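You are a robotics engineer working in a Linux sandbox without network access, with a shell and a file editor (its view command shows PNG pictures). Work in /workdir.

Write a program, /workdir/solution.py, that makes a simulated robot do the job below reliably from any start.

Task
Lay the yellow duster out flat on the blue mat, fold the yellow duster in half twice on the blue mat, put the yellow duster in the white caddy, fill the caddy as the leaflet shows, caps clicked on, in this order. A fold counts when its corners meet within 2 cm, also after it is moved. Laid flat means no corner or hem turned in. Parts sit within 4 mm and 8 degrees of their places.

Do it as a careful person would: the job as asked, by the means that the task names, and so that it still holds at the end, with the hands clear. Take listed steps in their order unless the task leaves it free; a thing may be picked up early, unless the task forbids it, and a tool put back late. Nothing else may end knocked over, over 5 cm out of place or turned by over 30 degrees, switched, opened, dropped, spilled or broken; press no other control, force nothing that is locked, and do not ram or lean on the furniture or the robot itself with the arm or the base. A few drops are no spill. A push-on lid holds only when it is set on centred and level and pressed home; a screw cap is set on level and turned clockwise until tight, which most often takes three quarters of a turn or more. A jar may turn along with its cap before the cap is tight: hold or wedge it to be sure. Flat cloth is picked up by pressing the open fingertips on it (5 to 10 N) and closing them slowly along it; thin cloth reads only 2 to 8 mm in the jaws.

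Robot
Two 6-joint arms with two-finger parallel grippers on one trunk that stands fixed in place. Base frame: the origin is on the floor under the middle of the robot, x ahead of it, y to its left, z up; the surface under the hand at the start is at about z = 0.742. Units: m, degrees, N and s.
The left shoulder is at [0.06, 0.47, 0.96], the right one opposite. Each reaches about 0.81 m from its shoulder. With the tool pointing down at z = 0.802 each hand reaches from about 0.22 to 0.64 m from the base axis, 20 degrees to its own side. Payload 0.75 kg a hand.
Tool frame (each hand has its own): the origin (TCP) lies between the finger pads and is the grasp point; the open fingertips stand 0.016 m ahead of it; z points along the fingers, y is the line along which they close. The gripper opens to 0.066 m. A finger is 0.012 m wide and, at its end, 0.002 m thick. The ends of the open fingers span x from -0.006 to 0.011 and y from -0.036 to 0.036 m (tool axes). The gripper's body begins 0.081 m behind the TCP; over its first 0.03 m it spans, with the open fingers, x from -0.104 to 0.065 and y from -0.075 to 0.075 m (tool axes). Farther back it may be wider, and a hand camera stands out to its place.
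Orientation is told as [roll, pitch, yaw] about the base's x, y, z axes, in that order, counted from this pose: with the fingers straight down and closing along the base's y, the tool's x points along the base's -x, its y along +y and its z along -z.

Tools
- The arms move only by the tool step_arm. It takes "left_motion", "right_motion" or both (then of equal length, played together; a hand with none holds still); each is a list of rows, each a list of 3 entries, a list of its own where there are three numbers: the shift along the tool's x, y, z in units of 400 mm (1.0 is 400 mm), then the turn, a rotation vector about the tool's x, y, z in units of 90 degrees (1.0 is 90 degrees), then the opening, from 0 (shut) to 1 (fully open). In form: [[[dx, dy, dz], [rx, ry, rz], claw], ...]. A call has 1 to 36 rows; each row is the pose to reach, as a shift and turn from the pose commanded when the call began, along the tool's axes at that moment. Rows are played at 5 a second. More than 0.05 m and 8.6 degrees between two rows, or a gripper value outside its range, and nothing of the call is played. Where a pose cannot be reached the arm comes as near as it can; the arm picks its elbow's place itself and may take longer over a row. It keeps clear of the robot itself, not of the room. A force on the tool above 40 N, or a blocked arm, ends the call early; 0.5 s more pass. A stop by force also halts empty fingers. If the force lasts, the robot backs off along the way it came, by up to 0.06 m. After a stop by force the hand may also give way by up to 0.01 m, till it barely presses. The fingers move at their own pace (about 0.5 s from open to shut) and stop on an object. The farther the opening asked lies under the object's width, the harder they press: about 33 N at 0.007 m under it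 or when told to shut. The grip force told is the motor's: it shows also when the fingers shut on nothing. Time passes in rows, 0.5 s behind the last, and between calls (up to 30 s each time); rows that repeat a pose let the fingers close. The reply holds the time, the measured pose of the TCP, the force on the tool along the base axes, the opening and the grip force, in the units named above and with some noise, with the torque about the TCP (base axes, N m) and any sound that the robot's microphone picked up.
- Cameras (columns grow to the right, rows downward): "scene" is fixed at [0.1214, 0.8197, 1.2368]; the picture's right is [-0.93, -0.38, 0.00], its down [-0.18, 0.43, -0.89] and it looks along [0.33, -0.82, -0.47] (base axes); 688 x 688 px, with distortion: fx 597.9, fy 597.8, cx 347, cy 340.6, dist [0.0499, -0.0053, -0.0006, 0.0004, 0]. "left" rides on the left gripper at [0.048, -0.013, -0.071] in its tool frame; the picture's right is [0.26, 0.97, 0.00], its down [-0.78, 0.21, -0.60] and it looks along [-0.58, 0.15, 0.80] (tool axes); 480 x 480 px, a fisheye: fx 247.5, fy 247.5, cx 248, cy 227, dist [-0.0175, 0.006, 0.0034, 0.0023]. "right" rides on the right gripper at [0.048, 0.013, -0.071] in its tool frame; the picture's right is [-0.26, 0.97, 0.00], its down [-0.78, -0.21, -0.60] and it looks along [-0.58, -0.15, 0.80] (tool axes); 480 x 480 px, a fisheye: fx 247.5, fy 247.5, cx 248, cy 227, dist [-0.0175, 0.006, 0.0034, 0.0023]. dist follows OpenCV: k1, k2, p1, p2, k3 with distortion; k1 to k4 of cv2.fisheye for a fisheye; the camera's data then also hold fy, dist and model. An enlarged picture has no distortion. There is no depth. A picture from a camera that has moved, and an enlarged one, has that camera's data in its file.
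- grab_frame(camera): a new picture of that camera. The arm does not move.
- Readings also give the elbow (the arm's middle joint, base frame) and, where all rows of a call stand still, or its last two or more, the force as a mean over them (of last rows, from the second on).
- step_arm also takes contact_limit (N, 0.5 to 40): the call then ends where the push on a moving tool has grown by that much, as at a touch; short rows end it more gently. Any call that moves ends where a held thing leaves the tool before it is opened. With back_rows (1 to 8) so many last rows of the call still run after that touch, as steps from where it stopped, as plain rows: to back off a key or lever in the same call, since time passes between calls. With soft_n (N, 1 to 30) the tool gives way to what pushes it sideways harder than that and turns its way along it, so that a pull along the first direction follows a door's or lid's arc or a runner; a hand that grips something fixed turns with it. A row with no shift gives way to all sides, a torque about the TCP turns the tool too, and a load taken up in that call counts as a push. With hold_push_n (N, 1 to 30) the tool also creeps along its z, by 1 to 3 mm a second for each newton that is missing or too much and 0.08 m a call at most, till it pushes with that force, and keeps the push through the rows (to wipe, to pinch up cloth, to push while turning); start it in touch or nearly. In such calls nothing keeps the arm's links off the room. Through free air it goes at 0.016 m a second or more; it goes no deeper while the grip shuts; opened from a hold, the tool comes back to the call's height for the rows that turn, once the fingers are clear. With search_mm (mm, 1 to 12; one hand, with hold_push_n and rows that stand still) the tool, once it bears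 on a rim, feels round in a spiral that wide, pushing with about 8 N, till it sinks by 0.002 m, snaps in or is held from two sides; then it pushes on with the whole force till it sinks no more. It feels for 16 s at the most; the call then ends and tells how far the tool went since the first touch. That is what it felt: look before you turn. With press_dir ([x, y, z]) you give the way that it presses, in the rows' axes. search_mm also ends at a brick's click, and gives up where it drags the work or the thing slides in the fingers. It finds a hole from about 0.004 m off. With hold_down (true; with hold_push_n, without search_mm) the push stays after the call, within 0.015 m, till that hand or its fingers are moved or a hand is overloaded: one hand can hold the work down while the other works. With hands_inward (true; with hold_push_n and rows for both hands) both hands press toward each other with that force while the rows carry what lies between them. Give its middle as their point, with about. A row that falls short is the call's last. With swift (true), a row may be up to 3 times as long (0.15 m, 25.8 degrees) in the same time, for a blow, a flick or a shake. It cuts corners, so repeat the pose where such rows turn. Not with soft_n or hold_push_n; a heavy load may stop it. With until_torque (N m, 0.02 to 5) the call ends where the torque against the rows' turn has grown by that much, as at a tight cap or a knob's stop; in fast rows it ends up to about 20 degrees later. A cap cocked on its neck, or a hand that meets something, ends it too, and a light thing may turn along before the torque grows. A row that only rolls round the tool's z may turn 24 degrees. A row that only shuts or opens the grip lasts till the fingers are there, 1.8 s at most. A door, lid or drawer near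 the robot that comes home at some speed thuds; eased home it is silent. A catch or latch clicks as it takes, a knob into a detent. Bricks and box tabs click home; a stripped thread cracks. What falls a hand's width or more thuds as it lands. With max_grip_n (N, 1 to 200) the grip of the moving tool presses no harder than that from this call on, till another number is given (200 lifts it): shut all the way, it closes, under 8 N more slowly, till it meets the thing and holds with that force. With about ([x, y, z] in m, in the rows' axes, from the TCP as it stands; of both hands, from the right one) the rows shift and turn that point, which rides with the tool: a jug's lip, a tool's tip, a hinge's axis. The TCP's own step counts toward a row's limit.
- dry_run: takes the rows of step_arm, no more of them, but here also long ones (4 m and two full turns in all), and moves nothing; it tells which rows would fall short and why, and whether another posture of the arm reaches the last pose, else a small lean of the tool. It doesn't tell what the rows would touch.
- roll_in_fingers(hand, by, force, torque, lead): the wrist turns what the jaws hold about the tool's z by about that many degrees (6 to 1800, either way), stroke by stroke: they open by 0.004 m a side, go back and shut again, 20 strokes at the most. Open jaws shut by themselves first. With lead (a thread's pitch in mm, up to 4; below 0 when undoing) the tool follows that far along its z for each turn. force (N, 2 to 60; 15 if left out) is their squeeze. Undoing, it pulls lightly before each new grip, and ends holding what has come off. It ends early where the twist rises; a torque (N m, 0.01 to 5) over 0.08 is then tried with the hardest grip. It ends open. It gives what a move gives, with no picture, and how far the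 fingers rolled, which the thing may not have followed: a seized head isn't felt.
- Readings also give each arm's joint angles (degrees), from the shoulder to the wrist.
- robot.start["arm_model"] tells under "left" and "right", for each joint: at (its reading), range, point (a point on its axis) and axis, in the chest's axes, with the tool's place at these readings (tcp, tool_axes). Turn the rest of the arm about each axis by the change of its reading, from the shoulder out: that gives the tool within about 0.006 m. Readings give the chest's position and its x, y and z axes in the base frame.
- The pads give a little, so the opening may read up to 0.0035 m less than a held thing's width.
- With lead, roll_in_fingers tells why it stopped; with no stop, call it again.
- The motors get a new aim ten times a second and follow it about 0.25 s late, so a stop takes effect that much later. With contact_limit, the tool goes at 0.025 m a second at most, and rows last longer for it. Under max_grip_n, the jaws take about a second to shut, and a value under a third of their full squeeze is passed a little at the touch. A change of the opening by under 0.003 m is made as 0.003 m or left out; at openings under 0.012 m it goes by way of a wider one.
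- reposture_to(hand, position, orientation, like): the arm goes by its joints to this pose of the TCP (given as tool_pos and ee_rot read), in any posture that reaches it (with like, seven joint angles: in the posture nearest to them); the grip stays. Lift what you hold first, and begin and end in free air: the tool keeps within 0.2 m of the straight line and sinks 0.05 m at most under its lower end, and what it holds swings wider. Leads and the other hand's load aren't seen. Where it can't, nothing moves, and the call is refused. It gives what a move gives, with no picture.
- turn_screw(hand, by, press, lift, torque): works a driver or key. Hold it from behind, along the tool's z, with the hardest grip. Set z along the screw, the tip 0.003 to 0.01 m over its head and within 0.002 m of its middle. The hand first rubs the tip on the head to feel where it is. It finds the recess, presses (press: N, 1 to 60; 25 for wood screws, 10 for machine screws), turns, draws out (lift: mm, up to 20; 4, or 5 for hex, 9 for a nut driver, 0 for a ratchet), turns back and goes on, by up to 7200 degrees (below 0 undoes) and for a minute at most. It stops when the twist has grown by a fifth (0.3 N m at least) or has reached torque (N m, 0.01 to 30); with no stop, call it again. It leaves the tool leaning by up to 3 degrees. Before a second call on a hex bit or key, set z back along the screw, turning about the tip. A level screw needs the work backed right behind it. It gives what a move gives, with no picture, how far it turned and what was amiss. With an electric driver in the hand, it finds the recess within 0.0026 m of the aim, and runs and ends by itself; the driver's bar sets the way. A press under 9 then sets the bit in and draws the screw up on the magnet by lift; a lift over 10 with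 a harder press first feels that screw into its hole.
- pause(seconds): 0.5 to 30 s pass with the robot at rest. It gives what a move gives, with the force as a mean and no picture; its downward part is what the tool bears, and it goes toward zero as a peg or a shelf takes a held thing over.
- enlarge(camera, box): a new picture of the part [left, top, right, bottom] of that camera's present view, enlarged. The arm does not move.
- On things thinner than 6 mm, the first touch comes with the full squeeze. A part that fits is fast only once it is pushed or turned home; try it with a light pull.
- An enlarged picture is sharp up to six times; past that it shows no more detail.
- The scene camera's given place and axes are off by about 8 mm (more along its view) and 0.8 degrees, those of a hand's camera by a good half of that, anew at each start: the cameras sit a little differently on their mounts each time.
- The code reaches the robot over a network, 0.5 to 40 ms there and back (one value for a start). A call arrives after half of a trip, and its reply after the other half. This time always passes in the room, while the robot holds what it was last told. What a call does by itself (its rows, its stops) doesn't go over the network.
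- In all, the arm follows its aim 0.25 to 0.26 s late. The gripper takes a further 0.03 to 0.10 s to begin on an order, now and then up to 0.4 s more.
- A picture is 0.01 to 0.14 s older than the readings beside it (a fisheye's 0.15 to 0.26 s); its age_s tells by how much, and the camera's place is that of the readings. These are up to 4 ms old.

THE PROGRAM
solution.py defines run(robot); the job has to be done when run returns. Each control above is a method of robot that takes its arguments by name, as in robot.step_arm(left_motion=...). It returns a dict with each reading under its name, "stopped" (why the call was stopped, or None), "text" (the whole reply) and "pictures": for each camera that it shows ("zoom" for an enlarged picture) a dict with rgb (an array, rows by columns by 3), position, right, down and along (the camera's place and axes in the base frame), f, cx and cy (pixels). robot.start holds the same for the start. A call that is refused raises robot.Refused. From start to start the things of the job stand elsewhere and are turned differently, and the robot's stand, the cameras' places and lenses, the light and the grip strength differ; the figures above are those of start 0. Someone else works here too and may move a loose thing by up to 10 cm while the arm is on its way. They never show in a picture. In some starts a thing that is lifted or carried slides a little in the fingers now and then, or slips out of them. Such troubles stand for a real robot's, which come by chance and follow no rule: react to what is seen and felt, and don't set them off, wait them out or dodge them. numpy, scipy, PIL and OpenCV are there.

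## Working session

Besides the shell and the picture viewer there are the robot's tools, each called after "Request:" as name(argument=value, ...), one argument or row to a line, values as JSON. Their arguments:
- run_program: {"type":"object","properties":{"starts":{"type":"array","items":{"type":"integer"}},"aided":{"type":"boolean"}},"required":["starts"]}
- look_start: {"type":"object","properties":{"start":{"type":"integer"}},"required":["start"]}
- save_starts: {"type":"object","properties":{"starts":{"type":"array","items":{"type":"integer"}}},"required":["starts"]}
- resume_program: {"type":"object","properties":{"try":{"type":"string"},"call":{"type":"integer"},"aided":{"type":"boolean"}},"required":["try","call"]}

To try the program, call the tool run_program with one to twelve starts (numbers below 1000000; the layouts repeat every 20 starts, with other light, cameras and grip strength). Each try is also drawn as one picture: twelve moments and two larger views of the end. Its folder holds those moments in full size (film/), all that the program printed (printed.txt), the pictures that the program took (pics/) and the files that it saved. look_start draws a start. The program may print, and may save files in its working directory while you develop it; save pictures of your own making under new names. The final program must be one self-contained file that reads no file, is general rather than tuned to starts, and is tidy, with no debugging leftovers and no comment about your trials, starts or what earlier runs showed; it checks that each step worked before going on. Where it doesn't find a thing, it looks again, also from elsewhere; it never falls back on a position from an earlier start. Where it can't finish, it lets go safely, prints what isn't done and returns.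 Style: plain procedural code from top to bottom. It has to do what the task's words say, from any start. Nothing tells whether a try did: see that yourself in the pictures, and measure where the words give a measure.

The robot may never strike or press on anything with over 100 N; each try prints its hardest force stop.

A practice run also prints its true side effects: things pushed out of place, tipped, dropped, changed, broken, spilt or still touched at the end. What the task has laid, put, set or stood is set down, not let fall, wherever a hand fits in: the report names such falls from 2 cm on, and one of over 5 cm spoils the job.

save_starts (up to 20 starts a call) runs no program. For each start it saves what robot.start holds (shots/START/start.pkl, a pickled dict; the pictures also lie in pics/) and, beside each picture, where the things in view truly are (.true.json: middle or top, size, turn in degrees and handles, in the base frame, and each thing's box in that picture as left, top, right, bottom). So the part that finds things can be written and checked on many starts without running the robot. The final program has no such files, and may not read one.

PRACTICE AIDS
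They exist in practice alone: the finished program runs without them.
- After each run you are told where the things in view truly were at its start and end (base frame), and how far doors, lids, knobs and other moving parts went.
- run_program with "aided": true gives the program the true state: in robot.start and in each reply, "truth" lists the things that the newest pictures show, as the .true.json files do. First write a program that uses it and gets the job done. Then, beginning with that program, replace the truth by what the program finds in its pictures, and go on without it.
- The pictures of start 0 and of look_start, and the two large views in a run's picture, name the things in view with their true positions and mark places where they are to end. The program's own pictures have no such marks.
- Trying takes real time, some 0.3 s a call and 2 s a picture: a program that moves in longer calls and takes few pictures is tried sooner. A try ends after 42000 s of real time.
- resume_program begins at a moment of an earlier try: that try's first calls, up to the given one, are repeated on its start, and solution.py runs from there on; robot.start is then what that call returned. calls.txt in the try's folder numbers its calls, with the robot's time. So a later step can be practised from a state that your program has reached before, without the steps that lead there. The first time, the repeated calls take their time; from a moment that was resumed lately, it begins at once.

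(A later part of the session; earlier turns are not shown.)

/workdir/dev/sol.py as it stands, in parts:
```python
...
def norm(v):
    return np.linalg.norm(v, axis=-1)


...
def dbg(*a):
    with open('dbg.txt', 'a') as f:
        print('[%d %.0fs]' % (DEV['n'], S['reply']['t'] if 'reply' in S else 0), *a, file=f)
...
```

```bash
cd /workdir && cat src/l_partdo.py
```

```text
# ---------------------------------------------------------------- handling the parts

# The usual and the greatest height of the grip on each part, and its force.
HOLD = {"bottle": (0.056, 0.066, 24), "tube": (0.054, 0.066, 24), "brush": (0.042, 0.048, 24), "blower": (0.050, 0.056, 15),
        "bottle cap": (0.019, 0.019, 15), "tube cap": (0.0115, 0.0115, 15)}
CAP_ON = {"bottle cap": ("bottle", 0.075), "tube cap": ("tube", 0.072)}      # what a cap goes on, and how high its rim then sits
WELL_DEPTH = RIM_Z - FLOOR_Z


def clearance(balls, without=()):
    """The least distance from some balls to the parts, the caddy and what is fixed."""
    local = (balls[:, :2] - S["caddy"][:2]) @ turn_z(S["caddy"][2])[:2, :2]
    beside = np.maximum(np.abs(local - [0.035, 0]) - [0.141, 0.106], 0)
    gaps = [gap(balls, fixed_balls())] + [(off_part(name, place, balls[:, :3]) - balls[:, 3]).min()
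                                          for name, place in S["parts"].items() if name not in without]
    return min(gaps + [(norm(np.c_[beside, np.maximum(balls[:, 2] - RIM_Z, 0)]) - balls[:, 3]).min()])


def above_table(goal):
    body = hand_balls(*goal)
    return (body[:, 2] - body[:, 3])[body[:, 3] > 0.022].min() > TABLE_Z + 0.003


def loose_opening(name, play=0.018):
    return min(JAW, 2 * PARTS[name][0] + play)


def grip_pose(name, place, grip):
    """The open hand round a part. A grip is a heading, a lean from the part's axis, and how far toward the fingertips the axis runs."""
    heading, tilt, ahead = grip
    R = rotvec(unit(np.cross(UP, place[1])) * np.arccos(np.clip(place[1][2], -1, 1))) @ facing(heading, tilt)
    return place[0] + HOLD[name][int(ahead > 0.01)] * place[1] - R @ [0.002, 0, ahead], R, loose_opening(name)


def backed(goal, by, up=0.0):
    return goal[0] - by * goal[1][:, 2] + up * UP, goal[1], goal[2]


def hover_over(name, goal):
    """Drawn back from a grip so far that the fingertips are above the part."""
    return backed(goal, 0.03, max(0.015, PARTS[name][1] - HOLD[name][0] + 0.024 - 0.03 * -goal[1][2, 2]))


def grip_cost(hand, name, place, grip, play=0.018):
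    """How awkward a grip on a part in some place is, or None if it cannot be had."""
    goal = grip_pose(name, place, grip)[:2] + (loose_opening(name, play),)
    way = [goal, backed(goal, 0.012, 0.015), hover_over(name, goal), raised(goal, 0.04)]
    if not all(reachable(hand, *point[:2], -0.004) for point in way):
        return None
    clear = min(clearance(fine_balls(*point), [name, CAP_ON.get(name, [None])[0] if place[0][2] > RIM_Z else None]) for point in way)
    if clear < 0.003 or not above_table(goal):
        return None
    strain = (not reachable(hand, *goal[:2], 0.015)) + 4 * (not reachable(hand, *goal[:2], 0.002))
    return 2 * max(0, 1 - clear / 0.016) ** 2 + 0.5 * strain + (wrap(grip[0] - bearing(hand, place[0])) / 80) ** 2


def best_heading(hand, name, place, tilt, ahead, play=0.018, swings=(0, -15, 15, -30, 30, -45, 45, -60, 60, -80, 80)):
    """The cheapest grip with a given lean, as (cost, grip), or None."""
    best = None
    for swing in swings:
        if best is not None and best[0] <= (swing / 80) ** 2:
            break
        grip = (bearing(hand, place[0]) + swing, tilt, ahead)
        cost = grip_cost(hand, name, place, grip, play)
        if cost is not None and (best is None or cost < best[0]):
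            best = cost, grip
    return best


def plan_move(hand, name, targets, play=0.018):
    """How a hand can take a part to one of some places: (cost, grip to take it, place, grip there), or None."""
    best = None
    kinds = [(((tilt - 25) / 30) ** 2 + 100 * (ahead - 0.002), tilt, ahead)
             for tilt in np.arange(5, 66, 5) for ahead in ((0.009,) if name in CAP_ON else (0.002, 0.011))]
    for cost, tilt, ahead in sorted(kinds):
        taking = None if best is not None and best[0] < cost else best_heading(hand, name, S["parts"][name], tilt, ahead)
        for target in targets if taking else []:
            putting = best_heading(hand, name, target, tilt, ahead, play, *([(0, -25, 25)] if len(targets) > 1 else []))
            if putting:
                if best is None or cost + taking[0] + putting[0] < best[0]:
                    best = cost + taking[0] + putting[0], taking[1], target, putting[1]
                break
    return best


def part_box(name, place, margin=0.012):
    """Points round a part, with a margin."""
    ends = [place[0], place[0] + PARTS[name][1] * place[1]]
    return np.array([end + (PARTS[name][0] + margin) * step for end in ends for step in np.vstack([np.eye(3), -np.eye(3)])])


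def refit(name, views, place, spread, axes=np.eye(3), least=0.75):
    """Fit a part in two rounds. Returns its place, or None if it is not about there."""
    for gate, scale in ((0.012, 1.0), (0.004, 0.5)):
        place, share = fit_part(name, views, place, scale * np.array(spread), gate, axes)
    dbg('refit', name, len(views), round(share, 2), off_truth(name, place))  #DBG
    return place if share > least else None


def check_part(hand, name):
    """Measure a standing part anew from close by. Tells whether it is still about there."""
    place = refit(name, [look(hand, part_box(name, S["parts"][name], 0.02))], S["parts"][name], (0.006, 0.006, 0.0003, 0, 0, 0))
    if place is None:
        forget(name)
    else:
        S["parts"][name] = place
    return place is not None


def forget(name):
    S["last seen"][name] = S["parts"].pop(name)[0][:2]


def holds_part(hand, name):
    thinnest = 0.012 if name == "brush" else 1.5 * PARTS[name][0]
    return thinnest < width(hand) < 2 * PARTS[name][0] + 0.004


def take_part(hand, name, grip):
    """Look at a part from close by, and grip it. Returns its place in the tool's frame, or None."""
    travel({hand: hover_over(name, grip_pose(name, S["parts"][name], grip)), OTHER[hand]: rest_pose(OTHER[hand])}, hold=1)
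    if not check_part(hand, name):
        return None
    place = S["parts"][name]
    goal = grip_pose(name, place, grip)
    stopped = move({hand: [hover_over(name, goal), backed(goal, 0.012, 0.015), raised(goal, 0.003 if name in CAP_ON else 0)]}, step=0.02)
    if not stopped:
        settle([hand], 0.001, 2, 0 if name in CAP_ON else 0.002)
        if name in CAP_ON:
            move({hand: goal})
        set_jaws({hand: 0.0}, hold=1, max_grip_n=HOLD[name][2])
    dbg('gripped', name, np.round(grip, 3), width(hand), S['reply'][hand + '_grip_force'], (miss(hand) * 1000).round(1))  #DBG
    if stopped or not holds_part(hand, name):
        release(hand, name)
        forget(name)
        return None
    forget(name)
    p, R = pose(hand)
    return R.T @ (place[0] - p) * [1, 0, 1], unit(R.T @ place[1] * [1, 0, 1])


def release(hand, name, play=0.018):
    """Open the fingers slowly, and draw them back from a part."""
    S["aim"][hand] = (*S["aim"][hand][:2], width(hand))
    set_jaws({hand: max(width(hand) + 0.004, loose_opening(name, play))}, rows=2)
    move({hand: [backed(S["aim"][hand], 0.012, 0.015), hover_over(name, S["aim"][hand])]}, step=0.02, hold=1)


def held_place(held, tool):
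    return tool[0] + tool[1] @ held[0], tool[1] @ held[1]


def pose_for(held, place, R):
    """The pose, with axes near R, in which a held part has some place."""
    axis = R @ held[1]
    R = rotvec(unit(np.cross(axis, place[1])) * np.arccos(np.clip(axis @ place[1], -1, 1))) @ R
    return place[0] - R @ held[0], R, 0.0


def low_way(hand, name, held, goal):
    """Waypoints that take a held part to a pose, as low as clears everything, so that it comes to no harm if it slips."""
    start, ways = S["aim"][hand], []
    turns = [end[0][:2] + radius * direction(a) for end in (start, goal) for radius in (0.07, 0.13) for a in range(0, 360, 45)]
    for height in (0.014, 0.045, 0.07, 0.1, 0.135):
        first, last = [raised(end, max(0.0, TABLE_Z + height - held_place(held, end)[0][2])) for end in (start, goal)]
        for xy in [(first[0][:2] + last[0][:2]) / 2] + turns:
            legs = norm(xy - first[0][:2]), norm(xy - last[0][:2])
            turn = blend(first, last, legs[0] / (sum(legs) + 1e-6))
            turn = at_height(xy, turn[0][2] + TABLE_Z + height - held_place(held, turn)[0][2]), *turn[1:]
            climb = max(0.0, last[0][2] - turn[0][2])
            ways.append((height + 0.2 * sum(legs) + 2 * climb * legs[1], [first, turn, raised(turn, climb), last]))

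    def room(tool):
        skin = rings_of(name, held_place(held, tool), 8).reshape(-1, 3)
        return clearance(np.vstack([np.c_[skin, np.zeros(len(skin))], fine_balls(*tool[:2], width(hand))]))

    least = min(room(start), room(goal)) - 0.001
    for _, way in sorted(ways, key=lambda way: way[0]):
        passed = [blend(a, b, t) for a, b in zip(way, way[1:]) for t in np.linspace(1, 0, int(norm(a[0] - b[0]) / 0.015) + 2)]
        if all(reachable(hand, *tool[:2], -0.004) and room(tool) > min(0.012, least + 0.15 * min(norm(tool[0] - start[0]), norm(tool[0] - goal[0])))
               for tool in passed):
            dbg('carry', [(held_place(held, w)[0] - [0, 0, TABLE_Z]).round(3).tolist() for w in way])  #DBG
            return way + [goal]
    dbg('carry high')  #DBG
    return [first] + glide(hand, first, last) + [goal]


def carry_part(hand, name, held, goal):
    """Take a held part to a pose. Tells whether it is still held; if not, notes where it was lost."""
    for attempt in range(3):
        if not holds_part(hand, name):
            break
        stopped = move({hand: low_way(hand, name, held, goal)}, step=0.025, hold=1)
        S["last seen"][name] = held_place(held, pose(hand))[0][:2]
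        if not stopped:
            return holds_part(hand, name)
    return False


def measure_held(hand, name, held, views, doubt=1.0):
    """How a part sits in the fingers now, or None if it is not there. It may have swivelled between them."""
    p, R = views[0]["tool"]
    spread = doubt * np.array([0.005, 0.001 * len(views), 0.005, 1, 2 if name in CAP_ON else 6, 1])
    for swivel in (0, 15, -15, 30, -30, 45, -45, 60, -60) if holds_part(hand, name) else ():
        place = refit(name, views, held_place(held, (p, R @ rotvec([0, np.radians(swivel), 0]))), spread, R, 0.9 if swivel else 0.75)
        if place is not None:
            dbg('held', name, swivel, ((R.T @ (place[0] - p) - held[0]) * 1000).round(1).tolist(), np.degrees(R.T @ place[1] - held[1]).round(1).tolist(), width(hand))  #DBG
            return R.T @ (place[0] - p), R.T @ place[1]
    return None


def free_spots(name, near):
    """Places on the mat that are away from the other parts, the nearest to a point first."""
    others = [place[0][:2] for other, place in S["parts"].items() if other != name] + [np.zeros(2)]
    spots = [S["mat"][:2] + [x, y] for x in np.arange(-0.17, 0.16, 0.035) for y in np.arange(-0.17, 0.18, 0.035)]
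    return [(at_height(xy, MAT_Z), UP) for xy in sorted(spots, key=lambda xy: norm(xy - near[:2])) if norm(others - xy).min() > 0.09]


def spots_beside_mat(name, views, avoid):
    """Bare places on the table to the left of the mat that are away from the other parts and from a point."""
    others = [place[0][:2] for other, place in S["parts"].items() if other != name]
    spots = [S["mat"][:2] + [x, MAT_HALF[1] + y] for y in np.arange(0.07, 0.2, 0.02) for x in np.arange(-0.05, 0.26, 0.02)]
    room = [min(norm(np.array(others + [np.zeros(2)]) - xy).min(), norm(avoid - xy) - 0.07, 0.1) for xy in spots]
    bare = [max(sample(colour_mask(view, "plain").astype(np.float32), project(view, box_round(xy, 0.03, TABLE_Z))[None]).mean() for view in views) for xy in spots]
    return [(at_height(spots[i], TABLE_Z), UP) for i in np.argsort(np.negative(room), kind="stable") if room[i] > 0.055 and bare[i] > 0.9]


def clear_mat(views, avoid):
    """Stand aside what is on the mat."""
    for name in SHAPES:
        for attempt in range(3):
            if name in S["parts"] and not on_mat(S["parts"][name][0][:2], 0.01):
                break
            if name in S["parts"] or search_parts([name]):
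                plan = plan_move("left", name, spots_beside_mat(name, views, avoid)[:25])
                dbg('clear', name, plan and (round(plan[0], 2), np.round(plan[1], 3), plan[2][0].round(3)))  #DBG
                if plan and on_mat(S["parts"][name][0][:2], 0.01):
                    set_down("left", name, plan)


def lower(hand, goal, step=0.004):
    """Go down to a pose, and once more by what friction has held the hand back."""
    stopped = move({hand: goal}, step=step)
    if not stopped and miss(hand)[2] < -0.003:
        settle([hand], tries=1)


def fits(hand, name, goal):
    """Tells whether a hand that holds a part can take a pose."""
    balls = fine_balls(*goal[:2], loose_opening(name, 0.004))
    return reachable(hand, *goal[:2], -0.004) and above_table(goal) and clearance(balls, CAP_ON.get(name, ())) > 0.002


def stand(hand, name, held, choices):
    """Stand a held part in the first that will do of some places, each with tool axes, or of the free ones. Tells whether it stands."""
    for attempt in range(3):
        here, R = held_place(held, pose(hand))[0], pose_for(held, (UP, UP), pose(hand)[1])[1]
        spare = [(place, turn_z(bearing(hand, place[0]) + swing - yaw_of(R)) @ R) for place in free_spots(name, here) for swing in (0, 40, -40)]
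        target, R = next(((place, R) for place, R in choices + spare if fits(hand, name, pose_for(held, place, R))), spare[0])
        if not carry_part(hand, name, held, raised(pose_for(held, target, R), 0.012)):
            continue
        held = measure_held(hand, name, held, [look(hand, part_box(name, held_place(held, pose(hand)), 0.025))]) or held
        goal = pose_for(held, target, R)
        if attempt == 2 or fits(hand, name, goal):
            move({hand: raised(goal, 0.012)}, step=0.01)
            lower(hand, raised(goal, -0.002))
            dbg('stood', (miss(hand) * 1000).round(1))  #DBG
            S["parts"][name] = target
            break
    release(hand, name)
    return name in S["parts"] and check_part(hand, name)


def set_down(hand, name, plan):
    """Take a part and stand it somewhere else. Tells whether it stands there."""
    _, taking, target, putting = plan
    held = take_part(hand, name, taking)
    return held is not None and stand(hand, name, held, [(target, grip_pose(name, target, putting)[1])])


def place_in_caddy(name):
    if name in CAP_ON:
        foot, axis = S["parts"][CAP_ON[name][0]]
        return foot + CAP_ON[name][1] * axis, axis
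    return well_floor(name), UP


def side_pose(target):
    """A pose from which the left hand sees a point beside the right one, across that one's own view."""
    heading = bearing("left", target)
    for distance in np.arange(0.17, 0.6, 0.02):
        R = facing(heading, 45)
        p = target - distance * at_height(direction(heading), -0.4)
        if reachable("left", p, R, 0.01) and arms_gap((p, R, JAW), S["aim"]["right"]) > 0.05 and clearance(hand_balls(p, R, JAW)) > 0.02:
            return p, R, JAW
    return rest_pose("left")


def well_in_view(name, view):
    """The place of a well's floor as a picture shows it, or None. The right hand's pictures keep track of the caddy."""
    caddy, score = fit_caddy([view], S["caddy"], WELLS, [(0.002, 6, 0, 0), (0.001, 2, 2, 1), (0.0005, 2, 1, 1)])
    foot = at_height(caddy[:2] + turn_z(caddy[2])[:2, :2] @ [WELL_ROW, WELLS[name][0]], caddy[3] - WELL_DEPTH)
    dbg('well', name, view['camera'], round(score, 1), ((foot - well_floor(name)) * 1000).round(1).tolist())  #DBG
    if score > 2.5 and view["camera"] == "right":
        shift_caddy(caddy)
    return (foot, UP) if score > 2.5 else None


def sight(name, held, doubt):
    """Look at the part in the right hand, and at what it goes into or onto, with both hands' cameras.

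    Returns how it is held and the place it has to go to; each is None if it is not seen."""
    place = held_place(held, pose("right"))
    below, height = CAP_ON.get(name, (None, 0))
    box = np.vstack([part_box(name, place), part_box(below, S["parts"][below]) if below else box_round(well_floor(name), 0.045, RIM_Z)])
    views = [look(hand, box) for hand in ("right", "left")]
    if below:
        S["parts"][name] = place
        found = [refit(below, [view], S["parts"][below], (0.004, 0.004, 0.0015, 0.7, 0.7, 0)) for view in views]
        S["parts"][below] = (at_height(found[0][0] + height * found[0][1], FLOOR_Z), UP) if found[0] else S["parts"][below]
        del S["parts"][name]
    else:
        found = [well_in_view(name, view) for view in views]
    targets = [there and (there[0] + height * there[1], UP) for there in found]
    if all(targets):
        S["side shift"] = targets[0][0] - targets[1][0]
    views[1]["p"] = views[1]["p"] + S["side shift"]
    return measure_held("right", name, held, views, doubt), targets[0]


def way_in(name, held, R):
    """Steps into a part's place, each a shift from there and an axis.

    A part dips one edge of its foot past the rim, moves up to the wall on that side, and straightens as it goes down."""
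    mouth = PARTS[CAP_ON[name][0]][1] - CAP_ON[name][1] if name in CAP_ON else WELL_DEPTH
    if name == "bottle cap":
        return [((mouth + 0.006) * UP, UP), (-0.001 * UP, UP)]
    for lean, side in ((18, -1), (18, 1), (13, -1), (13, 1), (8, -1), (8, 1), (0, 1)):
        slant = side * np.tan(np.radians(lean)) * at_height(direction(yaw_of(R)), 0)
        way = [(aside * (-slant if name in CAP_ON else slant) + (mouth + height) * UP, unit(UP + share * slant))
               for aside, height, share in ((-0.007, PARTS[name][0] * norm(slant) + 0.005, 1), (-0.007, -0.001, 1), (0.006, -0.002, 1),
                                            (0.005, -0.006, 0.5), (0.002, -0.011, 0))]
        if all(fits("right", name, step_pose(held, place_in_caddy(name), step, R)) for step in way):
            break
    dbg('way in', lean, side)  #DBG
    return way


def step_pose(held, target, step, R):
    return pose_for(held, (target[0] + step[0], step[1]), R)


def line_up(name, held, R):
    """Bring the held part to the start of its way in. Returns how it is held, its place or None, and the way."""
    for attempt in range(3):
        now, target = sight(name, held, 0.5 if attempt else 1.0)
        held = now or held
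        way = way_in(name, held, R)
        if now is None or target is None or not fits("right", name, pose_for(held, target, R)):
            return held, None, way
        off = held_place(held, pose("right"))[0] - target[0] - way[0][0]
        dbg('line', (off * 1000).round(1).tolist(), 'truly', true_off(name))  #DBG
        if norm(off[:2]) < 0.0018 and abs(off[2]) < 0.004:
            break
        goal = step_pose(held, target, way[0], R)
        if abs(off[2]) > 0.004 or attempt == 0:
            move({"right": [raised(goal, max(0, off[2])), goal]}, step=0.005, turn=4)
        S["aim"]["right"] = goal
        settle(["right"], 0.0008, 3, 0.002)
    return held, target, way


def enter(name, held, target, way, R):
    """Follow the way in, and go down to the floor of the well. Tells whether nothing held the hand up."""
    for steps in filter(len, (way[1:3], way[3:])):
        stopped = move({"right": [step_pose(held, target, step, R) for step in steps]}, step=0.003, turn=3)
        dbg('entered', (miss('right') * 1000).round(1), S['reply']['right_force'], true_off(name))  #DBG
    if stopped or miss("right")[2] < -0.0058:
        return False
    if name in WELLS:
        target = well_in_view(name, look("right", box_round(well_floor(name), 0.08, RIM_Z))) or target
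        lower("right", raised(pose_for(held, target, R), -0.001), 0.006)
        dbg('bottomed', (miss('right') * 1000).round(1), true_off(name))  #DBG
    return miss("right")[2] > -0.009 and holds_part("right", name)


def seen_in_place(name):
    views = [look(hand, part_box(name, S["parts"][name], 0.02)) for hand in HANDS]
    views[0]["p"] = views[0]["p"] + S["side shift"]
    return refit(name, views, S["parts"][name], (0.002, 0.002, 0.0005, 0.5, 0.5, 0), least=0.65) is not None


def bring(name, plan):
    """Take a part to its place in the caddy; if that fails, stand it back on the mat. Tells whether it is seen in its place."""
    _, taking, target, putting = plan
    held, R = take_part("right", name, taking), grip_pose(name, target, putting)[1]
    if held is None:
        return False
    for attempt in range(3):
        start = step_pose(held, place_in_caddy(name), way_in(name, held, R)[0], R)
        if not fits("right", name, start) or not carry_part("right", name, held, raised(start, 0.011)):
            break
        travel({"left": side_pose(held_place(held, start)[0])}, hold=1)
        held, target, way = line_up(name, held, R)
        if target is None:
            break
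        if enter(name, held, target, way, R):
            S["parts"][name] = place_in_caddy(name)
            release("right", name, 0.012)
            if not seen_in_place(name):
                forget(name)
            return name in S["parts"]
        move({"right": raised(step_pose(held, target, (way[0][0], UP), R), 0.011)}, step=0.01)
    dbg('BACK')  #DBG
    travel({"left": rest_pose("left")})
    stand("right", name, held, [])
    find_caddy()
    return False


def press_cap(name, clicks):
    """Push a cap home with the shut fingertips. Tells whether a click has been heard since there were so many."""
    for attempt in range(2):
        if S["clicks"] > clicks:
            break
        top = S["parts"][name][0] + (PARTS[name][1] + 0.002) * UP
        heading = bearing("right", top)
        R = facing(heading, least_tilt("right", [top, top + 0.04 * UP], heading, 60, 0.008, 7.5) or 45)
        goal = top - R @ [0.0065, 0, 0.016], R, 0.0
        move({"right": [raised(goal, 0.04), raised(goal, 0.006)]}, step=0.015)
        settle(["right"], 0.001, 3, 0.002)
        for force in (10, 18, 26, 33, 40, 46, 51, 55):
            stopped = move({"right": pressed("right", goal, force)}, step=0.004)
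            dbg('pushed', force, ((goal[0] - pose('right')[0]) * 1000).round(1), S['reply']['right_force'], S['clicks'] - clicks)  #DBG
            if stopped or S["clicks"] > clicks or norm(S["reply"]["right_force"]) > 36 or (goal[0] - pose("right")[0])[2] > 0.01:
                break
        move({"right": goal}, step=0.01)
        move({"right": backed((*goal[:2], JAW), 0.03, 0.02)}, step=0.02, hold=1)
        dbg('capped', S['clicks'] - clicks, true_off(name), true_off(CAP_ON[name][0]))  #DBG
    return S["clicks"] > clicks


def hand_over(name):
    """Let the left hand stand a part where the right one reaches it, or first whatever is in its way."""
    shoulder, there = S["shoulder"]["right"][:2], S["parts"][name][0]
    reach = np.clip(norm(caddy_point([WELL_ROW, 0.08]) - shoulder), 0.56, 0.66)
    near = [other for other, place in S["parts"].items() if other not in S["stowed"] and norm(place[0] - there) < 0.15]
    for other in sorted(near, key=lambda other: norm(S["parts"][other][0] - there)):
        spots = [place for place in free_spots(other, S["parts"][other][0]) if abs(norm(place[0][:2] - shoulder) - reach) < 0.05]
        plan = plan_move("left", other, spots) if other == name or ground_at(S["parts"][other][0]) < MAT_Z else None
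        dbg('plan left', other, plan and (round(plan[0], 2), np.round(plan[1], 3), plan[2][0].round(3)))  #DBG
        if plan:
            set_down("left", other, plan)
            return
    forget(name)


def stow(name):
    """Put one part in its place in the caddy. Tells whether it is there."""
    for attempt in range(8):
        missing = [other for other in SHAPES if other not in S["parts"] and (other == name or attempt == 1)]
        if missing and not search_parts(missing) and name not in S["parts"]:
            return False
        plan, clicks = plan_move("right", name, [place_in_caddy(name)], 0.012), S["clicks"]
        dbg('plan right', name, plan and (round(plan[0], 2), np.round(plan[1], 3), np.round(plan[3], 3)))  #DBG
        if plan is None:
            hand_over(name)
        elif bring(name, plan) and (name in WELLS or press_cap(name, clicks)):
            return True
    return False


def fill_caddy():
    """Stand the parts in their wells and put the caps on, in the leaflet's order."""
    for name in SHAPES:
        if not stow(name):
            raise GiveUp("the %s is not in its place" % name)
        S["stowed"].add(name)
        checkpoint(name.replace(' ', ''))  #DBG
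```

```bash
cd /workdir && for d in runs/04[0-3]_*; do awk -v d=${d#runs/} '/CHECKPOINT flat/{f=1} f&&/ nip /{s=s" "$0} /T FOLD1/{if(f){print d, s, "=>", $5,$6,$7,$9}; f=0; s=""}' $d/dbg.txt; done | sed -E 's/\[[0-9]+ [0-9]+s\] nip//g; s/\.0([],])/\1/g; s/start//' | cut -c1-210
```

```text
040_4341   ('l', 18, -91, 0.0023, 17.4, [-5, 1, -6]) ('r', 18, 89, 0.0023, 17.5, [-3, -3, -8]) => 0.53 [17, 318, 317,
040_4383   ('l', 18, -91, 0.0023, 16.7, [-2, 3, -9]) ('r', 18, 89, 0.0025, 18.8, [-4, -2, -7]) => 0.53 [316, 32, 16,
040_4446   ('l', 18, -89, 0, 23.7, [-3, 2, -7]) ('r', 18, 91, 0.0023, 18.8, [-3, -2, -6])  ('l', 18, -89, 0.0021, 18.2, [-3, 4, -12]) => 0.55 [317, 30, 29,
040_4557   ('l', 18, -92, 0.0023, 18.6, [-2, 3, -7]) ('r', 18, 88, 0.0023, 18.1, [-4, -1, -6]) => 0.52 [31, 318, 318,
041_4560   ('l', 18, -92, 0.0023, 22.1, [-3, 2, -7]) ('r', 18, 88, 0.0023, 22.2, [-4, -3, -6]) => 0.52 [316, 11, 7,
041_4560   ('l', 18, -91, 0.0025, 16.7, [1, 4, -7]) ('r', 18, 89, 0.0023, 21.3, [-1, -5, -6]) => 0.53 [316, 30, 25,
041_4581   ('l', 18, -92, 0.0022, 17.5, [-3, -0, -6]) ('r', 12, 88, 0.0026, 16.8, [-6, -1, -8]) => 0.55 [32, 319, 316,
041_4581   ('l', 18, -91, 0.0026, 17, [-6, -1, -6]) ('r', 18, 89, 0.0026, 16.4, [-1, -5, -9]) => 0.56 [54, 317, 316,
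041_4602   ('l', 18, -89, 0.0023, 16.1, [-2, 1, -4]) ('r', 18, 91, 0.0023, 17.5, [-3, -3, -7]) => 0.5 [12, 317, 318,
041_4602   ('l', 18, -90, 0.0023, 17.5, [-1, 1, -5]) ('r', 18, 90, 0.0023, 17.4, [-5, -3, -8]) => 0.58 [49, 309, 306,
041_4623   ('l', 18, -89, 0.0027, 16.5, [-3, 3, -9]) ('r', 18, 91, 0.0019, 24, [-5, -2, -7]) => 0.55 [316, 30, 25,
041_4644   ('l', 12, -90, 0.0023, 19.5, [-2, 1, -6]) ('r', 18, 90, 0.0023, 18.7, [-4, -1, -6]) => 0.55 [30, 317, 319,
041_4644   ('l', 12, -92, 0, 24.4, [-1, 3, -7]) ('r', 18, 88, 0.0023, 18.9, [-5, -1, -6])  ('l', 12, -92, 0.0023, 19.1, [-5, 2, -10]) => 0.57 [32, 318, 315,
041_4665   ('l', 18, -90, 0.0023, 18.1, [-4, 1, -5]) ('r', 18, 90, 0.0023, 17.7, [-3, -3, -7]) => 0.55 [316, 29, 28,
041_4665   ('l', 18, -91, 0.0023, 16.6, [-2, 2, -4]) ('r', 18, 89, 0.0025, 17.6, [-3, -3, -7]) => 0.55 [31, 316, 317,
041_4686   ('l', 18, -90, 0.0022, 21.1, [-7, -2, -7]) ('r', 18, 90, 0.0022, 21.1, [-3, -1, -6]) => 0.54 [318, 26, 25,
041_4686   ('l', 18, -89, 0.0022, 17, [-4, 2, -7]) ('r', 18, 91, 0.0025, 21.3, [-2, -1, -6]) => 0.53 [25, 316, 312,
041_4708   ('l', 18, -90, 0.0022, 17.8, [-3, 4, -8]) ('r', 18, 90, 0.0025, 16.7, [-6, -3, -6]) => 0.54 [43, 316, 317,
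041_4708   ('l', 18, -89, 0.0025, 17.2, [-1, 3, -8]) ('r', 18, 91, 0.0025, 17.1, [-5, -2, -6]) => 0.55 [316, 27, 27,
041_4729   ('l', 18, -90, 0.0023, 17.2, [-5, 1, -6]) ('r', 18, 90, 0.0023, 16.7, [-3, -2, -6]) => 0.55 [27, 312, 317,
041_4752   ('l', 18, -90, 0.0025, 15.3, [-4, 3, -6]) ('r', 18, 90, 0.0024, 15.5, [-5, -3, -7]) => 0.57 [30, 318, 318,
041_4752   ('l', 18, -88, 0.0025, 15.6, [-4, 3, -6]) ('r', 18, 92, 0.0026, 15.5, [-8, 1, -7]) => 0.55 [315, 31, 31,
041_4774   ('l', 18, -86, 0.0024, 23, [-5, 3, -9]) ('r', 18, 94, 0.0024, 22.9, [-2, -1, -4]) => 0.55 [31, 316, 315,
041_4774   ('l', 18, -92, 0, 6, [-3, 3, -9]) ('r', 18, 88, 0.0024, 22.7, [-3, -2, -4])  ('l', 18, -92, 0.0024, 23.3, [-5, 6, -14]) => 0.55 [46, 315, 316,
041_4797   ('l', 18, -90, 0.0023, 15.8, [-2, 2, -7]) ('r', 18, 90, 0.0026, 15.3, [-3, -0, -6]) => 0.56 [24, 317, 318,
041_4797   ('l', 18, -92, 0.0025, 16, [-3, 4, -8]) ('r', 18, 88, 0.0055, 15.7, [-4, -0, -6]) => 0.54 [49, 317, 318,
042_4800   ('l', 18, -91, 0.0024, 16.8, [-9, -1, -6]) ('r', 18, 89, 0.0024, 17.5, [-3, -2, -6]) => 0.56 [315, 27, 28,
042_4821   ('l', 18, -86, 0.0024, 17.8, [-4, -0, -6]) ('r', 30, 94, 0.0024, 17.7, [-5, -6, -10]) => 0.56 [44, 318, 318,
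042_4842   ('l', 18, -90, 0.0024, 17.5, [-5, 1, -6]) ('r', 18, 90, 0.0024, 16.7, [-3, -1, -7]) => 0.54 [26, 317, 317,
042_4863   ('l', 18, -89, 0.0022, 17.4, [-10, -3, -9]) ('r', 18, 91, 0.0025, 17.2, [-5, -1, -6]) => 0.56 [318, 31, 36,
042_4884   ('l', 12, -90, 0, 7.7, [-2, 3, -6]) ('r', 18, 90, 0.0023, 21.7, [-4, -2, -7])  ('l', 12, -90, 0.0076, 17.6, [-8, 1, -10]) => 0.56 [48, 314, 319,
042_4905   ('l', 18, -91, 0.0052, 16.3, [-2, 0, -5]) ('r', 18, 89, 0.0023, 17.6, [-3, -2, -7]) => 0.55 [59, 317, 318,
042_4926   ('l', 18, -87, 0.0026, 17.6, [-3, 3, -7]) ('r', 18, 93, 0.0022, 17, [-3, -2, -7]) => 0.55 [30, 318, 318,
042_4947   ('l', 18, -90, 0, 3.8, [-3, -2, -5]) ('r', 18, 90, 0.0022, 23.2, [-2, -3, -6])  ('l', 18, -90, 0.0022, 22.6, [-5, 4, -10]) => 0.55 [27, 317, 319,
042_4968   ('l', 18, -91, 0.0024, 17, [-2, 3, -8]) ('r', 18, 89, 0.0024, 16.5, [-3, 1, -4]) => 0.56 [316, 27, 29,
042_4989   ('l', 18, -92, 0.0024, 17.3, [-3, 3, -7]) ('r', 18, 88, 0.0024, 17.4, [-2, -4, -5]) => 0.55 [318, 32, 28,
042_5010   ('l', 18, -91, 0.002, 22, [-1, 1, -5]) ('r', 18, 89, 0.0026, 18.1, [-3, -1, -5]) => 0.57 [62, 319, 318,
042_5031   ('l', 18, -90, 0.0024, 19, [-2, 3, -7]) ('r', 18, 90, 0.0024, 19.2, [-5, -2, -6]) => 0.55 [315, 25, 30,
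043_5052   ('l', 18, -89, 0.0023, 20.7, [-4, 1, -4]) ('r', 18, 91, 0, 4.5, [-3, -2, -7])  ('r', 18, 91, 0.0023, 21.4, [-1, -6, -11]) => 0.57 [317, 27, 61,
043_5073   ('l', 18, -92, 0.0021, 17.2, [-3, 2, -7]) ('r', 18, 88, 0.0023, 17.5, [-3, -3, -7]) => 0.54 [318, 30, 27,
043_5094   ('l', 18, -91, 0.0022, 19.8, [-9, 0, -8]) ('r', 18, 89, 0.0022, 20.1, [-4, -3, -6]) => 0.55 [318, 32, 27,
043_5115   ('l', 18, -90, 0.0023, 16.9, [-5, 2, -5]) ('r', 18, 90, 0.0022, 17.4, [-4, -2, -6]) => 0.53 [25, 318, 311,
043_5157   ('l', 18, -90, 0, 10.9, [-3, 3, -8]) ('r', 18, 90, 0.0019, 19.1, [-7, -0, -5])  ('l', 18, -90, 0.0025, 19, [-5, 6, -12]) => 0.56 [318, 27, 40,
043_5179   ('l', 18, -96, 0.0022, 22, [-2, 3, -8]) ('r', 18, 84, 0.0057, 18.6, [-3, -5, -8]) => 0.57 [314, 64, 47,
043_5182   ('l', 18, -90, 0.0021, 16.9, [-6, 1, -5]) ('r', 18, 90, 0.0024, 17.2, [-3, -2, -7]) => 0.55 [41, 316, 318,
043_5232   ('l', 18, -91, 0.0023, 17.5, [-5, 1, -5]) ('r', 18, 89, 0.0023, 16.9, [-1, -3, -7]) => 0.56 [47, 318, 314,
043_5241   ('l', 18, -90, 0.0021, 21.2, [-4, 2, -6]) ('r', 18, 90, 0.0024, 22.7, [-2, -4, -9]) => 0.55 [27, 317, 319,
```

```bash
cd /workdir && cat > dev/stat16.py <<'E'
import sys,glob,re,numpy as np
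rows=[]
for pat in sys.argv[1:]:
  for d in sorted(glob.glob('/workdir/runs/'+pat)):
    order=None; cur={}
    for l in open(d+'/dbg.txt'):
        t=re.match(r'\[(\d+) (\d+)s\] (.*)',l)
        if not t: continue
        r=t[3]
        if r.startswith('ORDER'): order=eval(r[6:]); cur={'id':d.split('/')[-1].replace('start','')}; rows.append(cur)
        m=re.match(r'T (\w+) ([\d.]+) (\[[^\]]*\]) (\[\[.*\]\])',r)
        if m and m[1] in('FOLD2','EVEN2','TRAY') and order:
            C=np.array(eval(m[4]))[order]
            cur[m[1]]=(round(max(np.linalg.norm(a-b) for a in C for b in C)),round(max(np.linalg.norm((a-b)[:2]) for a in C for b in C)),(C[0]-C[1])[:2].tolist())
        m=re.match(r'(SIZE[A2ET]) (\w+) (\[\d+, \d+\])',r)
        if m: cur[m[1]]=(m[2][0],eval(m[3]))
        if r.startswith('MEETS'): cur['M']=r[6]
for c in sorted([c for c in rows if 'SIZEE' in c and 'EVEN2' in c],key=lambda c:c['EVEN2'][0]):
    print(c['id'],'A',c.get('SIZEA'),'| F2',c.get('FOLD2'),c.get('SIZE2',[0,0])[1],'| E',c['EVEN2'],c['SIZEE'],'| T',c.get('TRAY'),c.get('SIZET'),c.get('M'))
E
python3 dev/stat16.py '039_*' '04*' | sed "s/'//g; s/, /,/g"
```

```text
042_4842 A (T,[164,321]) | F2 (17,15,[11,-3]) [167,163] | E (11,8,[5,-4]) (T,[169,165]) | T (11,9,[5,-4]) (T,[168,161]) T
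042_4968 A (T,[165,324]) | F2 (16,13,[13,3]) [164,164] | E (13,11,[9,2]) (T,[166,167]) | T (12,8,[6,-3]) (T,[164,162]) T
043_5179 A (T,[160,326]) | F2 (17,16,[8,3]) [166,164] | E (14,13,[8,5]) (T,[166,165]) | T (10,10,[5,1]) (T,[168,171]) T
042_5010 A (T,[162,322]) | F2 (16,16,[9,-4]) [162,165] | E (16,16,[6,-5]) (T,[166,165]) | T (9,8,[5,-5]) (T,[164,161]) T
043_5073 A (T,[162,319]) | F2 (20,15,[0,-6]) [163,162] | E (16,14,[9,0]) (T,[172,161]) | T (12,8,[5,-5]) (T,[165,160]) T
042_4800 A (T,[163,323]) | F2 (17,15,[2,-9]) [165,165] | E (18,13,[5,-7]) (T,[166,167]) | T (14,9,[1,-9]) (T,[164,162]) T
043_5232 A (T,[163,316]) | F2 (32,29,[0,-11]) [169,163] | E (20,17,[1,-11]) (T,[165,164]) | T (19,13,[0,-9]) (T,[164,160]) T
043_5094 A (T,[165,327]) | F2 (17,14,[6,-7]) [165,168] | E (21,18,[6,-6]) (T,[172,166]) | T (17,13,[4,-6]) (T,[170,162]) T
042_4989 A (T,[164,322]) | F2 (38,37,[5,2]) [178,173] | E (24,24,[5,-2]) (T,[168,168]) | T (52,50,[3,-4]) (T,[173,172]) F
043_5182 A (T,[161,324]) | F2 (30,29,[2,-2]) [167,160] | E (24,24,[2,-6]) (T,[168,171]) | T (25,25,[1,-7]) (T,[165,172]) T
042_4863 A (T,[163,326]) | F2 (39,37,[7,-3]) [184,162] | E (28,28,[22,0]) (T,[173,163]) | T (23,23,[18,-1]) (T,[169,163]) T
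042_4926 A (T,[166,324]) | F2 (26,26,[21,-2]) [172,168] | E (32,32,[21,-2]) (T,[175,171]) | T (29,29,[19,1]) (T,[173,175]) T
042_5031 A (T,[164,324]) | F2 (41,40,[38,14]) [177,160] | E (41,40,[38,14]) (F,[178,161]) | T (41,40,[34,9]) (T,[175,169]) F
043_5241 A (T,[166,325]) | F2 (60,60,[-2,-11]) [185,177] | E (49,49,[2,-6]) (F,[180,178]) | T (52,52,[2,-2]) (T,[179,181]) F
043_5115 A (T,[162,323]) | F2 (53,53,[28,3]) [191,163] | E (53,53,[15,3]) (F,[188,175]) | T (66,65,[35,-5]) (T,[201,168]) None
```

```bash
cd /workdir && for s in 042_start4821 043_start5241 042_start4926; do echo == $s; sed -n '/CHECKPOINT al0/,/CHECKPOINT ev0/p' runs/$s/dbg.txt | grep -v -E 'T (sq|lifted|down)' | cut -c1-200; done; for s in 043_start5136 043_start5205 043_start5263; do echo == $s; grep STEP runs/$s/dbg.txt | cut -c1-200; done
```

```text
== 042_start4821
[167 245s] CHECKPOINT al0 167
[169 248s] hem [0.3624 0.0777] [0.5225 0.0877] bare 2
[174 254s] stroked ('r', [8.0, 0.0], [-1.0, -1.0], -1, 0)
[176 256s] hem [0.3634 0.0777] [0.5225 0.0877] bare 8
[181 268s] nip ('l', 18, 0, 0.0077, 16.7, [-3.0, 4.0, -9.0]) ('r', 36, 0, 0.0, 2.7, [-2.0, -7.0, -9.0])
[187 275s] nip ('r', 36, 0, 0.0, 1.4, [1.0, -5.0, -11.0])
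[187 275s] MISSED
[194 284s] T FOLD2 0.48 [7, 306, 14, 300, 300, 307] [[370, 221, 3], [367, 227, 1], [373, -79, 1], [387, -79, 3]]
[194 284s] SIZE2 False [165, 304]
[194 284s] CHECKPOINT f20 194
[194 284s] wall 2712
== 043_start5241
[146 216s] CHECKPOINT al0 146
[148 220s] hem [0.373  0.0827] [0.5351 0.0846] bare 7
[153 228s] stroked ('r', [5.0, -0.0], [-1.0, 0.0], -1, 0)
[155 229s] hem [0.372  0.0827] [0.5351 0.0846] bare 10
[160 241s] nip ('l', 18, -1, 0.0101, 16.1, [-5.0, 3.0, -9.0]) ('r', 36, 6, 0.0, 7.2, [-5.0, -2.0, -9.0])
[165 247s] nip ('r', 36, 6, 0.0024, 19.0, [-4.0, -2.0, -14.0])
[166 248s] P lifted w 0.0024 f 19.1 F [3.3, 10.0, -3.9] miss [-2.3, -1.0, -10.7]
[167 252s] P hang w 0.0018 f 22.6 F [6.5, -6.8, -0.1] miss [1.3, 0.6, 0.8]
[167 252s] T hang 0.1 [21, 50, 25, 48, 48, 40] [[391, 179, 16], [389, 197, 27], [357, 162, 46], [356, 187, 47]]
[168 255s] P down w 0.0018 f 22.7 F [1.0, -0.5, 2.3] miss [2.9, 1.4, 2.9]
[175 262s] T FOLD2 0.29 [5, 59, 11, 45, 55, 50] [[395, 157, 1], [400, 158, 3], [362, 112, 1], [364, 123, 1]]
[175 262s] SIZE2 True [185, 177]
[175 262s] CHECKPOINT f20 175
[177 266s] read l [398.0, 158.0] [[-34.0, -34.0]] [6]
[177 266s] REVEAL margin
[181 271s] stroked ('l', [13.0, -1.0], [-0.0, 0.0], -4, 0)
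[183 272s] read l [400.0, 158.0] [[-35.0, -34.0]] [7]
[183 272s] REVEAL margin
[187 278s] stroked ('l', [13.0, -1.0], [-1.0, 1.0], -3, -1)
[189 279s] read l [411.0, 156.0] [[-47.0, -32.0], [-16.0, -0.0]] [11]
[189 279s] REVEAL margin
[193 284s] stroked ('l', [13.0, -1.0], [0.0, 0.0], -3, 0)
[195 286s] read l [411.0, 156.0] [[-47.0, -32.0], [-17.0, -0.0]] [12]
[201 294s] stroked ('l', [-34.0, -20.0], [-0.0, -0.0], -3, 1)
[203 296s] read l [381.0, 144.0] [[-17.0, -19.0], [13.0, 13.0]] [18]
[209 303s] stroked ('l', [-16.0, -15.0], [-0.0, -1.0], -3, -1)
[211 304s] read l [369.0, 138.0] [[-9.0, -16.0], [20.0, 16.0]] [13]
[216 310s] stroked ('l', [-5.0, -9.0], [-1.0, -0.0], -4, 1)
[218 312s] read l [368.0, 136.0] [[-8.0, -18.0], [21.0, 17.0]] [12]
[222 316s] stroked ('l', [-4.0, -7.0], [-1.0, 0.0], -4, 1)
[226 321s] T EVEN2 0.28 [29, 22, 6, 45, 49, 17] [[388, 151, 1], [367, 130, 1], [362, 109, 1], [360, 115, 1]]
[226 321s] SIZEE False [180, 178]
[226 321s] CHECKPOINT ev0 226
== 042_start4926
[141 216s] CHECKPOINT al0 141
[143 220s] hem [ 0.3147 -0.0638] [ 0.477  -0.0598] bare 10
[148 229s] nip ('l', 36, 0, 0.0022, 16.7, [-1.0, 6.0, -10.0]) ('r', 18, 0, 0.008, 20.1, [-4.0, -3.0, -11.0])
[149 231s] P lifted w 0.0022 f 17.4 F [0.9, -8.8, -4.5] miss [2.0, 1.0, 1.1]
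[150 235s] P hang w 0.0022 f 17.4 F [3.3, -7.1, -0.6] miss [1.3, 0.6, 0.3]
[150 235s] T hang 0.09 [21, 52, 32, 5, 36, 26] [[311, 134, 14], [313, 147, 31], [331, 104, 8], [311, 130, 11]]
[151 238s] P down w 0.0022 f 16.8 F [-1.7, 12.1, 2.7] miss [-0.8, -0.1, 1.2]
[156 244s] T FOLD2 0.27 [15, 16, 21, 6, 26, 12] [[317, 39, 2], [330, 40, 9], [343, 34, 1], [322, 36, 1]]
[156 244s] SIZE2 True [172, 168]
[156 244s] CHECKPOINT f20 156
[158 247s] read l [330.0, 40.0] [[-13.0, -2.0]] [15]
[158 247s] REVEAL margin
[163 253s] stroked ('l', [13.0, -0.0], [-1.0, 0.0], -3, 0)
[165 255s] read l [331.0, 39.0] [[-11.0, -2.0]] [14]
[165 255s] REVEAL margin
[171 261s] stroked ('l', [13.0, -0.0], [0.0, 1.0], -3, 0)
[173 263s] read l [331.0, 38.0] [[-11.0, -1.0]] [14]
[173 263s] REVEAL margin
[178 268s] stroked ('l', [13.0, -0.0], [0.0, 1.0], -4, 0)
[180 270s] read l [331.0, 39.0] [[-12.0, -1.0]] [14]
[185 276s] stroked ('l', [-12.0, 3.0], [1.0, -1.0], -2, 0)
[187 278s] read l [321.0, 41.0] [] [7]
[190 281s] T EVEN2 0.28 [8, 27, 21, 11, 32, 9] [[316, 40, 1], [322, 42, 6], [347, 33, 1], [326, 35, 1]]
[190 281s] SIZEE True [175, 171]
[190 281s] CHECKPOINT ev0 190
== 043_start5136
[28 28s] STEP 0 None 0.224 [190.0, 168.0, 95.0, 154.0] [1, 1, 1, 1] (0.22, [95, 140, 82, 151, 123, 192])
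[41 52s] STEP 1 kite 0.378 [309.0, 87.0, 339.0, 66.0] [0, 1, 0, 0] (0.37, [140, 278, 56, 212, 157, 327])
[64 88s] STEP 2 laid 0.441 [390.0, 23.0, 412.0, 31.0] [0, 1, 1, 0] (0.42, [298, 300, 206, 253, 49, 416])
[80 115s] STEP 3 laid 0.671 [274.0, 249.0, 233.0, 252.0] [1, 1, 1, 0] (0.64, [245, 215, 202, 171, 252, 331])
[102 152s] STEP 4 laid 0.676 [254.0, 285.0, 248.0, 243.0] [1, 1, 0, 1] (0.65, [238, 205, 201, 259, 310, 325])
[122 182s] STEP 5 laid 0.621 [222.0, 273.0, 260.0, 242.0] [1, 1, 0, 1] (0.61, [216, 203, 202, 234, 297, 306])
[138 209s] STEP 6 laid 0.692 [252.0, 263.0, 264.0, 249.0] [1, 0, 1, 1] (0.67, [202, 268, 207, 213, 312, 316])
[154 236s] STEP 7 laid 0.664 [282.0, 229.0, 233.0, 250.0] [1, 0, 0, 1] (0.63, [244, 278, 202, 201, 336, 305])
[170 265s] STEP 8 laid 0.766 [257.0, 283.0, 277.0, 264.0] [1, 1, 1, 1] (0.75, [237, 233, 264, 262, 366, 335])
[186 292s] STEP 9 laid 0.873 [271.0, 311.0, 286.0, 293.0] [1, 1, 0, 1] (0.84, [263, 312, 239, 242, 368, 376])
== 043_start5205
[28 30s] STEP 0 None 0.215 [149.0, 140.0, 166.0, 117.0] [0, 0, 1, 1] (0.21, [98, 138, 102, 100, 95, 191])
[41 56s] STEP 1 kite 0.317 [350.0, 12.0, 352.0, 34.0] [1, 1, 1, 0] (0.31, [133, 255, 128, 194, 127, 323])
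[56 85s] STEP 2 laid 0.436 [252.0, 257.0, 371.0, 61.0] [1, 1, 1, 0] (0.41, [288, 290, 248, 211, 38, 363])
[72 115s] STEP 3 laid 0.38 [222.0, 332.0, 54.0, 265.0] [1, 1, 0, 0] (0.33, [180, 169, 290, 278, 27, 312])
[88 146s] STEP 4 laid 0.623 [302.0, 261.0, 362.0, 81.0] [1, 0, 0, 0] (0.57, [226, 301, 249, 200, 115, 396])
[110 185s] STEP 5 laid 0.715 [283.0, 224.0, 288.0, 241.0] [1, 1, 1, 1] (0.67, [178, 259, 222, 256, 368, 276])
[126 213s] STEP 6 laid 0.71 [237.0, 300.0, 259.0, 288.0] [1, 1, 1, 1] (0.69, [255, 183, 243, 244, 283, 364])
[142 245s] STEP 7 laid 0.613 [279.0, 188.0, 295.0, 166.0] [1, 0, 1, 1] (0.56, [259, 162, 251, 178, 260, 345])
[158 272s] STEP 8 laid 0.728 [294.0, 254.0, 251.0, 283.0] [1, 0, 0, 1] (0.7, [271, 259, 242, 213, 355, 340])
[180 311s] STEP 9 laid 0.726 [245.0, 288.0, 233.0, 272.0] [1, 0, 1, 1] (0.69, [207, 238, 175, 272, 297, 336])
== 043_start5263
[28 28s] STEP 0 None 0.201 [118.0, 137.0, 149.0, 123.0] [0, 1, 1, 0] (0.2, [81, 138, 90, 91, 83, 172])
[41 52s] STEP 1 kite 0.345 [296.0, 123.0, 300.0, 57.0] [1, 1, 1, 0] (0.34, [186, 289, 86, 125, 103, 299])
[44 55s] STEP 2 kite 0.342 [287.0, 122.0, 296.0, 66.0] [1, 1, 1, 0] (0.34, [186, 289, 86, 125, 103, 299])
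[60 84s] STEP 3 laid 0.83 [291.0, 315.0, 226.0, 298.0] [1, 1, 0, 1] (0.79, [284, 292, 152, 312, 308, 412])
[86 132s] STEP 4 spread 0.954 [295.0, 288.0, 308.0, 308.0] [1, 1, 0, 1] (0.94, [313, 313, 281, 296, 424, 426])
[106 162s] STEP 5 smoothed 1.004 [310.0, 302.0, 312.0, 307.0] [0, 1, 1, 1] (0.98, [312, 318, 305, 310, 444, 435])
[123 197s] STEP 6 spread 0.917 [274.0, 309.0, 303.0, 271.0] [1, 1, 1, 1] (0.9, [261, 288, 303, 296, 433, 376])
[152 240s] STEP 7 smoothed 0.982 [313.0, 310.0, 321.0, 283.0] [1, 1, 1, 1] (0.96, [271, 288, 307, 316, 438, 395])
[170 267s] STEP 8 smoothed 0.993 [314.0, 312.0, 314.0, 279.0] [1, 1, 0, 1] (0.97, [279, 285, 310, 315, 439, 399])
[187 296s] STEP 9 spread 0.959 [301.0, 292.0, 302.0, 304.0] [1, 1, 1, 0] (0.95, [306, 313, 302, 303, 437, 429])
```

```bash
cd /workdir && cat > dev/stat17.py <<'E'
import sys,glob,re,numpy as np
rows=[]
for pat in sys.argv[1:]:
  for d in sorted(glob.glob('/workdir/runs/'+pat)):
    order=None; cur={}; on=False
    for l in open(d+'/dbg.txt'):
        t=re.match(r'\[(\d+) (\d+)s\] (.*)',l)
        if not t: continue
        r=t[3]
        if r.startswith('ORDER'): order=eval(r[6:]); cur={'id':d.split('/')[-1].replace('start',''),'bare':[],'nip':[]}; rows.append(cur); on=False
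        if r.startswith('hem'): cur['bare'].append(int(r.split()[-1])); on=True
        if on and r.startswith('nip'): cur['nip'].append([(x[0],int(x[1]),round(float(x[2])*1000,1),x[3]) for x in re.findall(r"\('(\w)', (\d+), -?\d+, ([\d.]+), [\d.]+, (\[[^\]]*\])",r.replace('.0,',',').replace('.0]',']'))])
        m=re.match(r'T (\w+) ([\d.]+) (\[[^\]]*\]) (\[\[.*\]\])',r)
        if m and m[1] in('FOLD2','ALIGNED') and order:
            C=np.array(eval(m[4]))[order]
            cur[m[1]]=[(C[0]-C[1])[:2].tolist(),(C[3]-C[2])[:2].tolist(),(C[2]-C[1])[:2].tolist()]
            if m[1]=='FOLD2': on=False
for c in rows:
    if c.get('nip') and 'FOLD2' in c: print(c['id'],'A',c.get('ALIGNED',[0,0])[:2],'bare',c['bare'],c['nip'],'T1',c['FOLD2'][0],'T2',c['FOLD2'][1],'skew',c['FOLD2'][2])
E
python3 dev/stat17.py '039_*' '04*' | sed "s/'//g; s/, /,/g"
```

```text
Traceback (most recent call last):
  File "/workdir/dev/stat17.py", line 11, in <module>
    if r.startswith('hem'): cur['bare'].append(int(r.split()[-1])); on=True
                            ~~~^^^^^^^^
KeyError: 'bare'
```

```bash
cd /workdir && sed -i "s/order=None; cur={}; on=False/order=None; cur={'bare':[],'nip':[]}; on=False/" dev/stat17.py && python3 dev/stat17.py '039_*' '04*' | sed "s/'//g; s/, /,/g"
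```

```text
Traceback (most recent call last):
  File "/workdir/dev/stat17.py", line 11, in <module>
    if r.startswith('hem'): cur['bare'].append(int(r.split()[-1])); on=True
                                               ~~~^^^^^^^^^^^^^^^
ValueError: invalid literal for int() with base 10: '-0.0614]'
```

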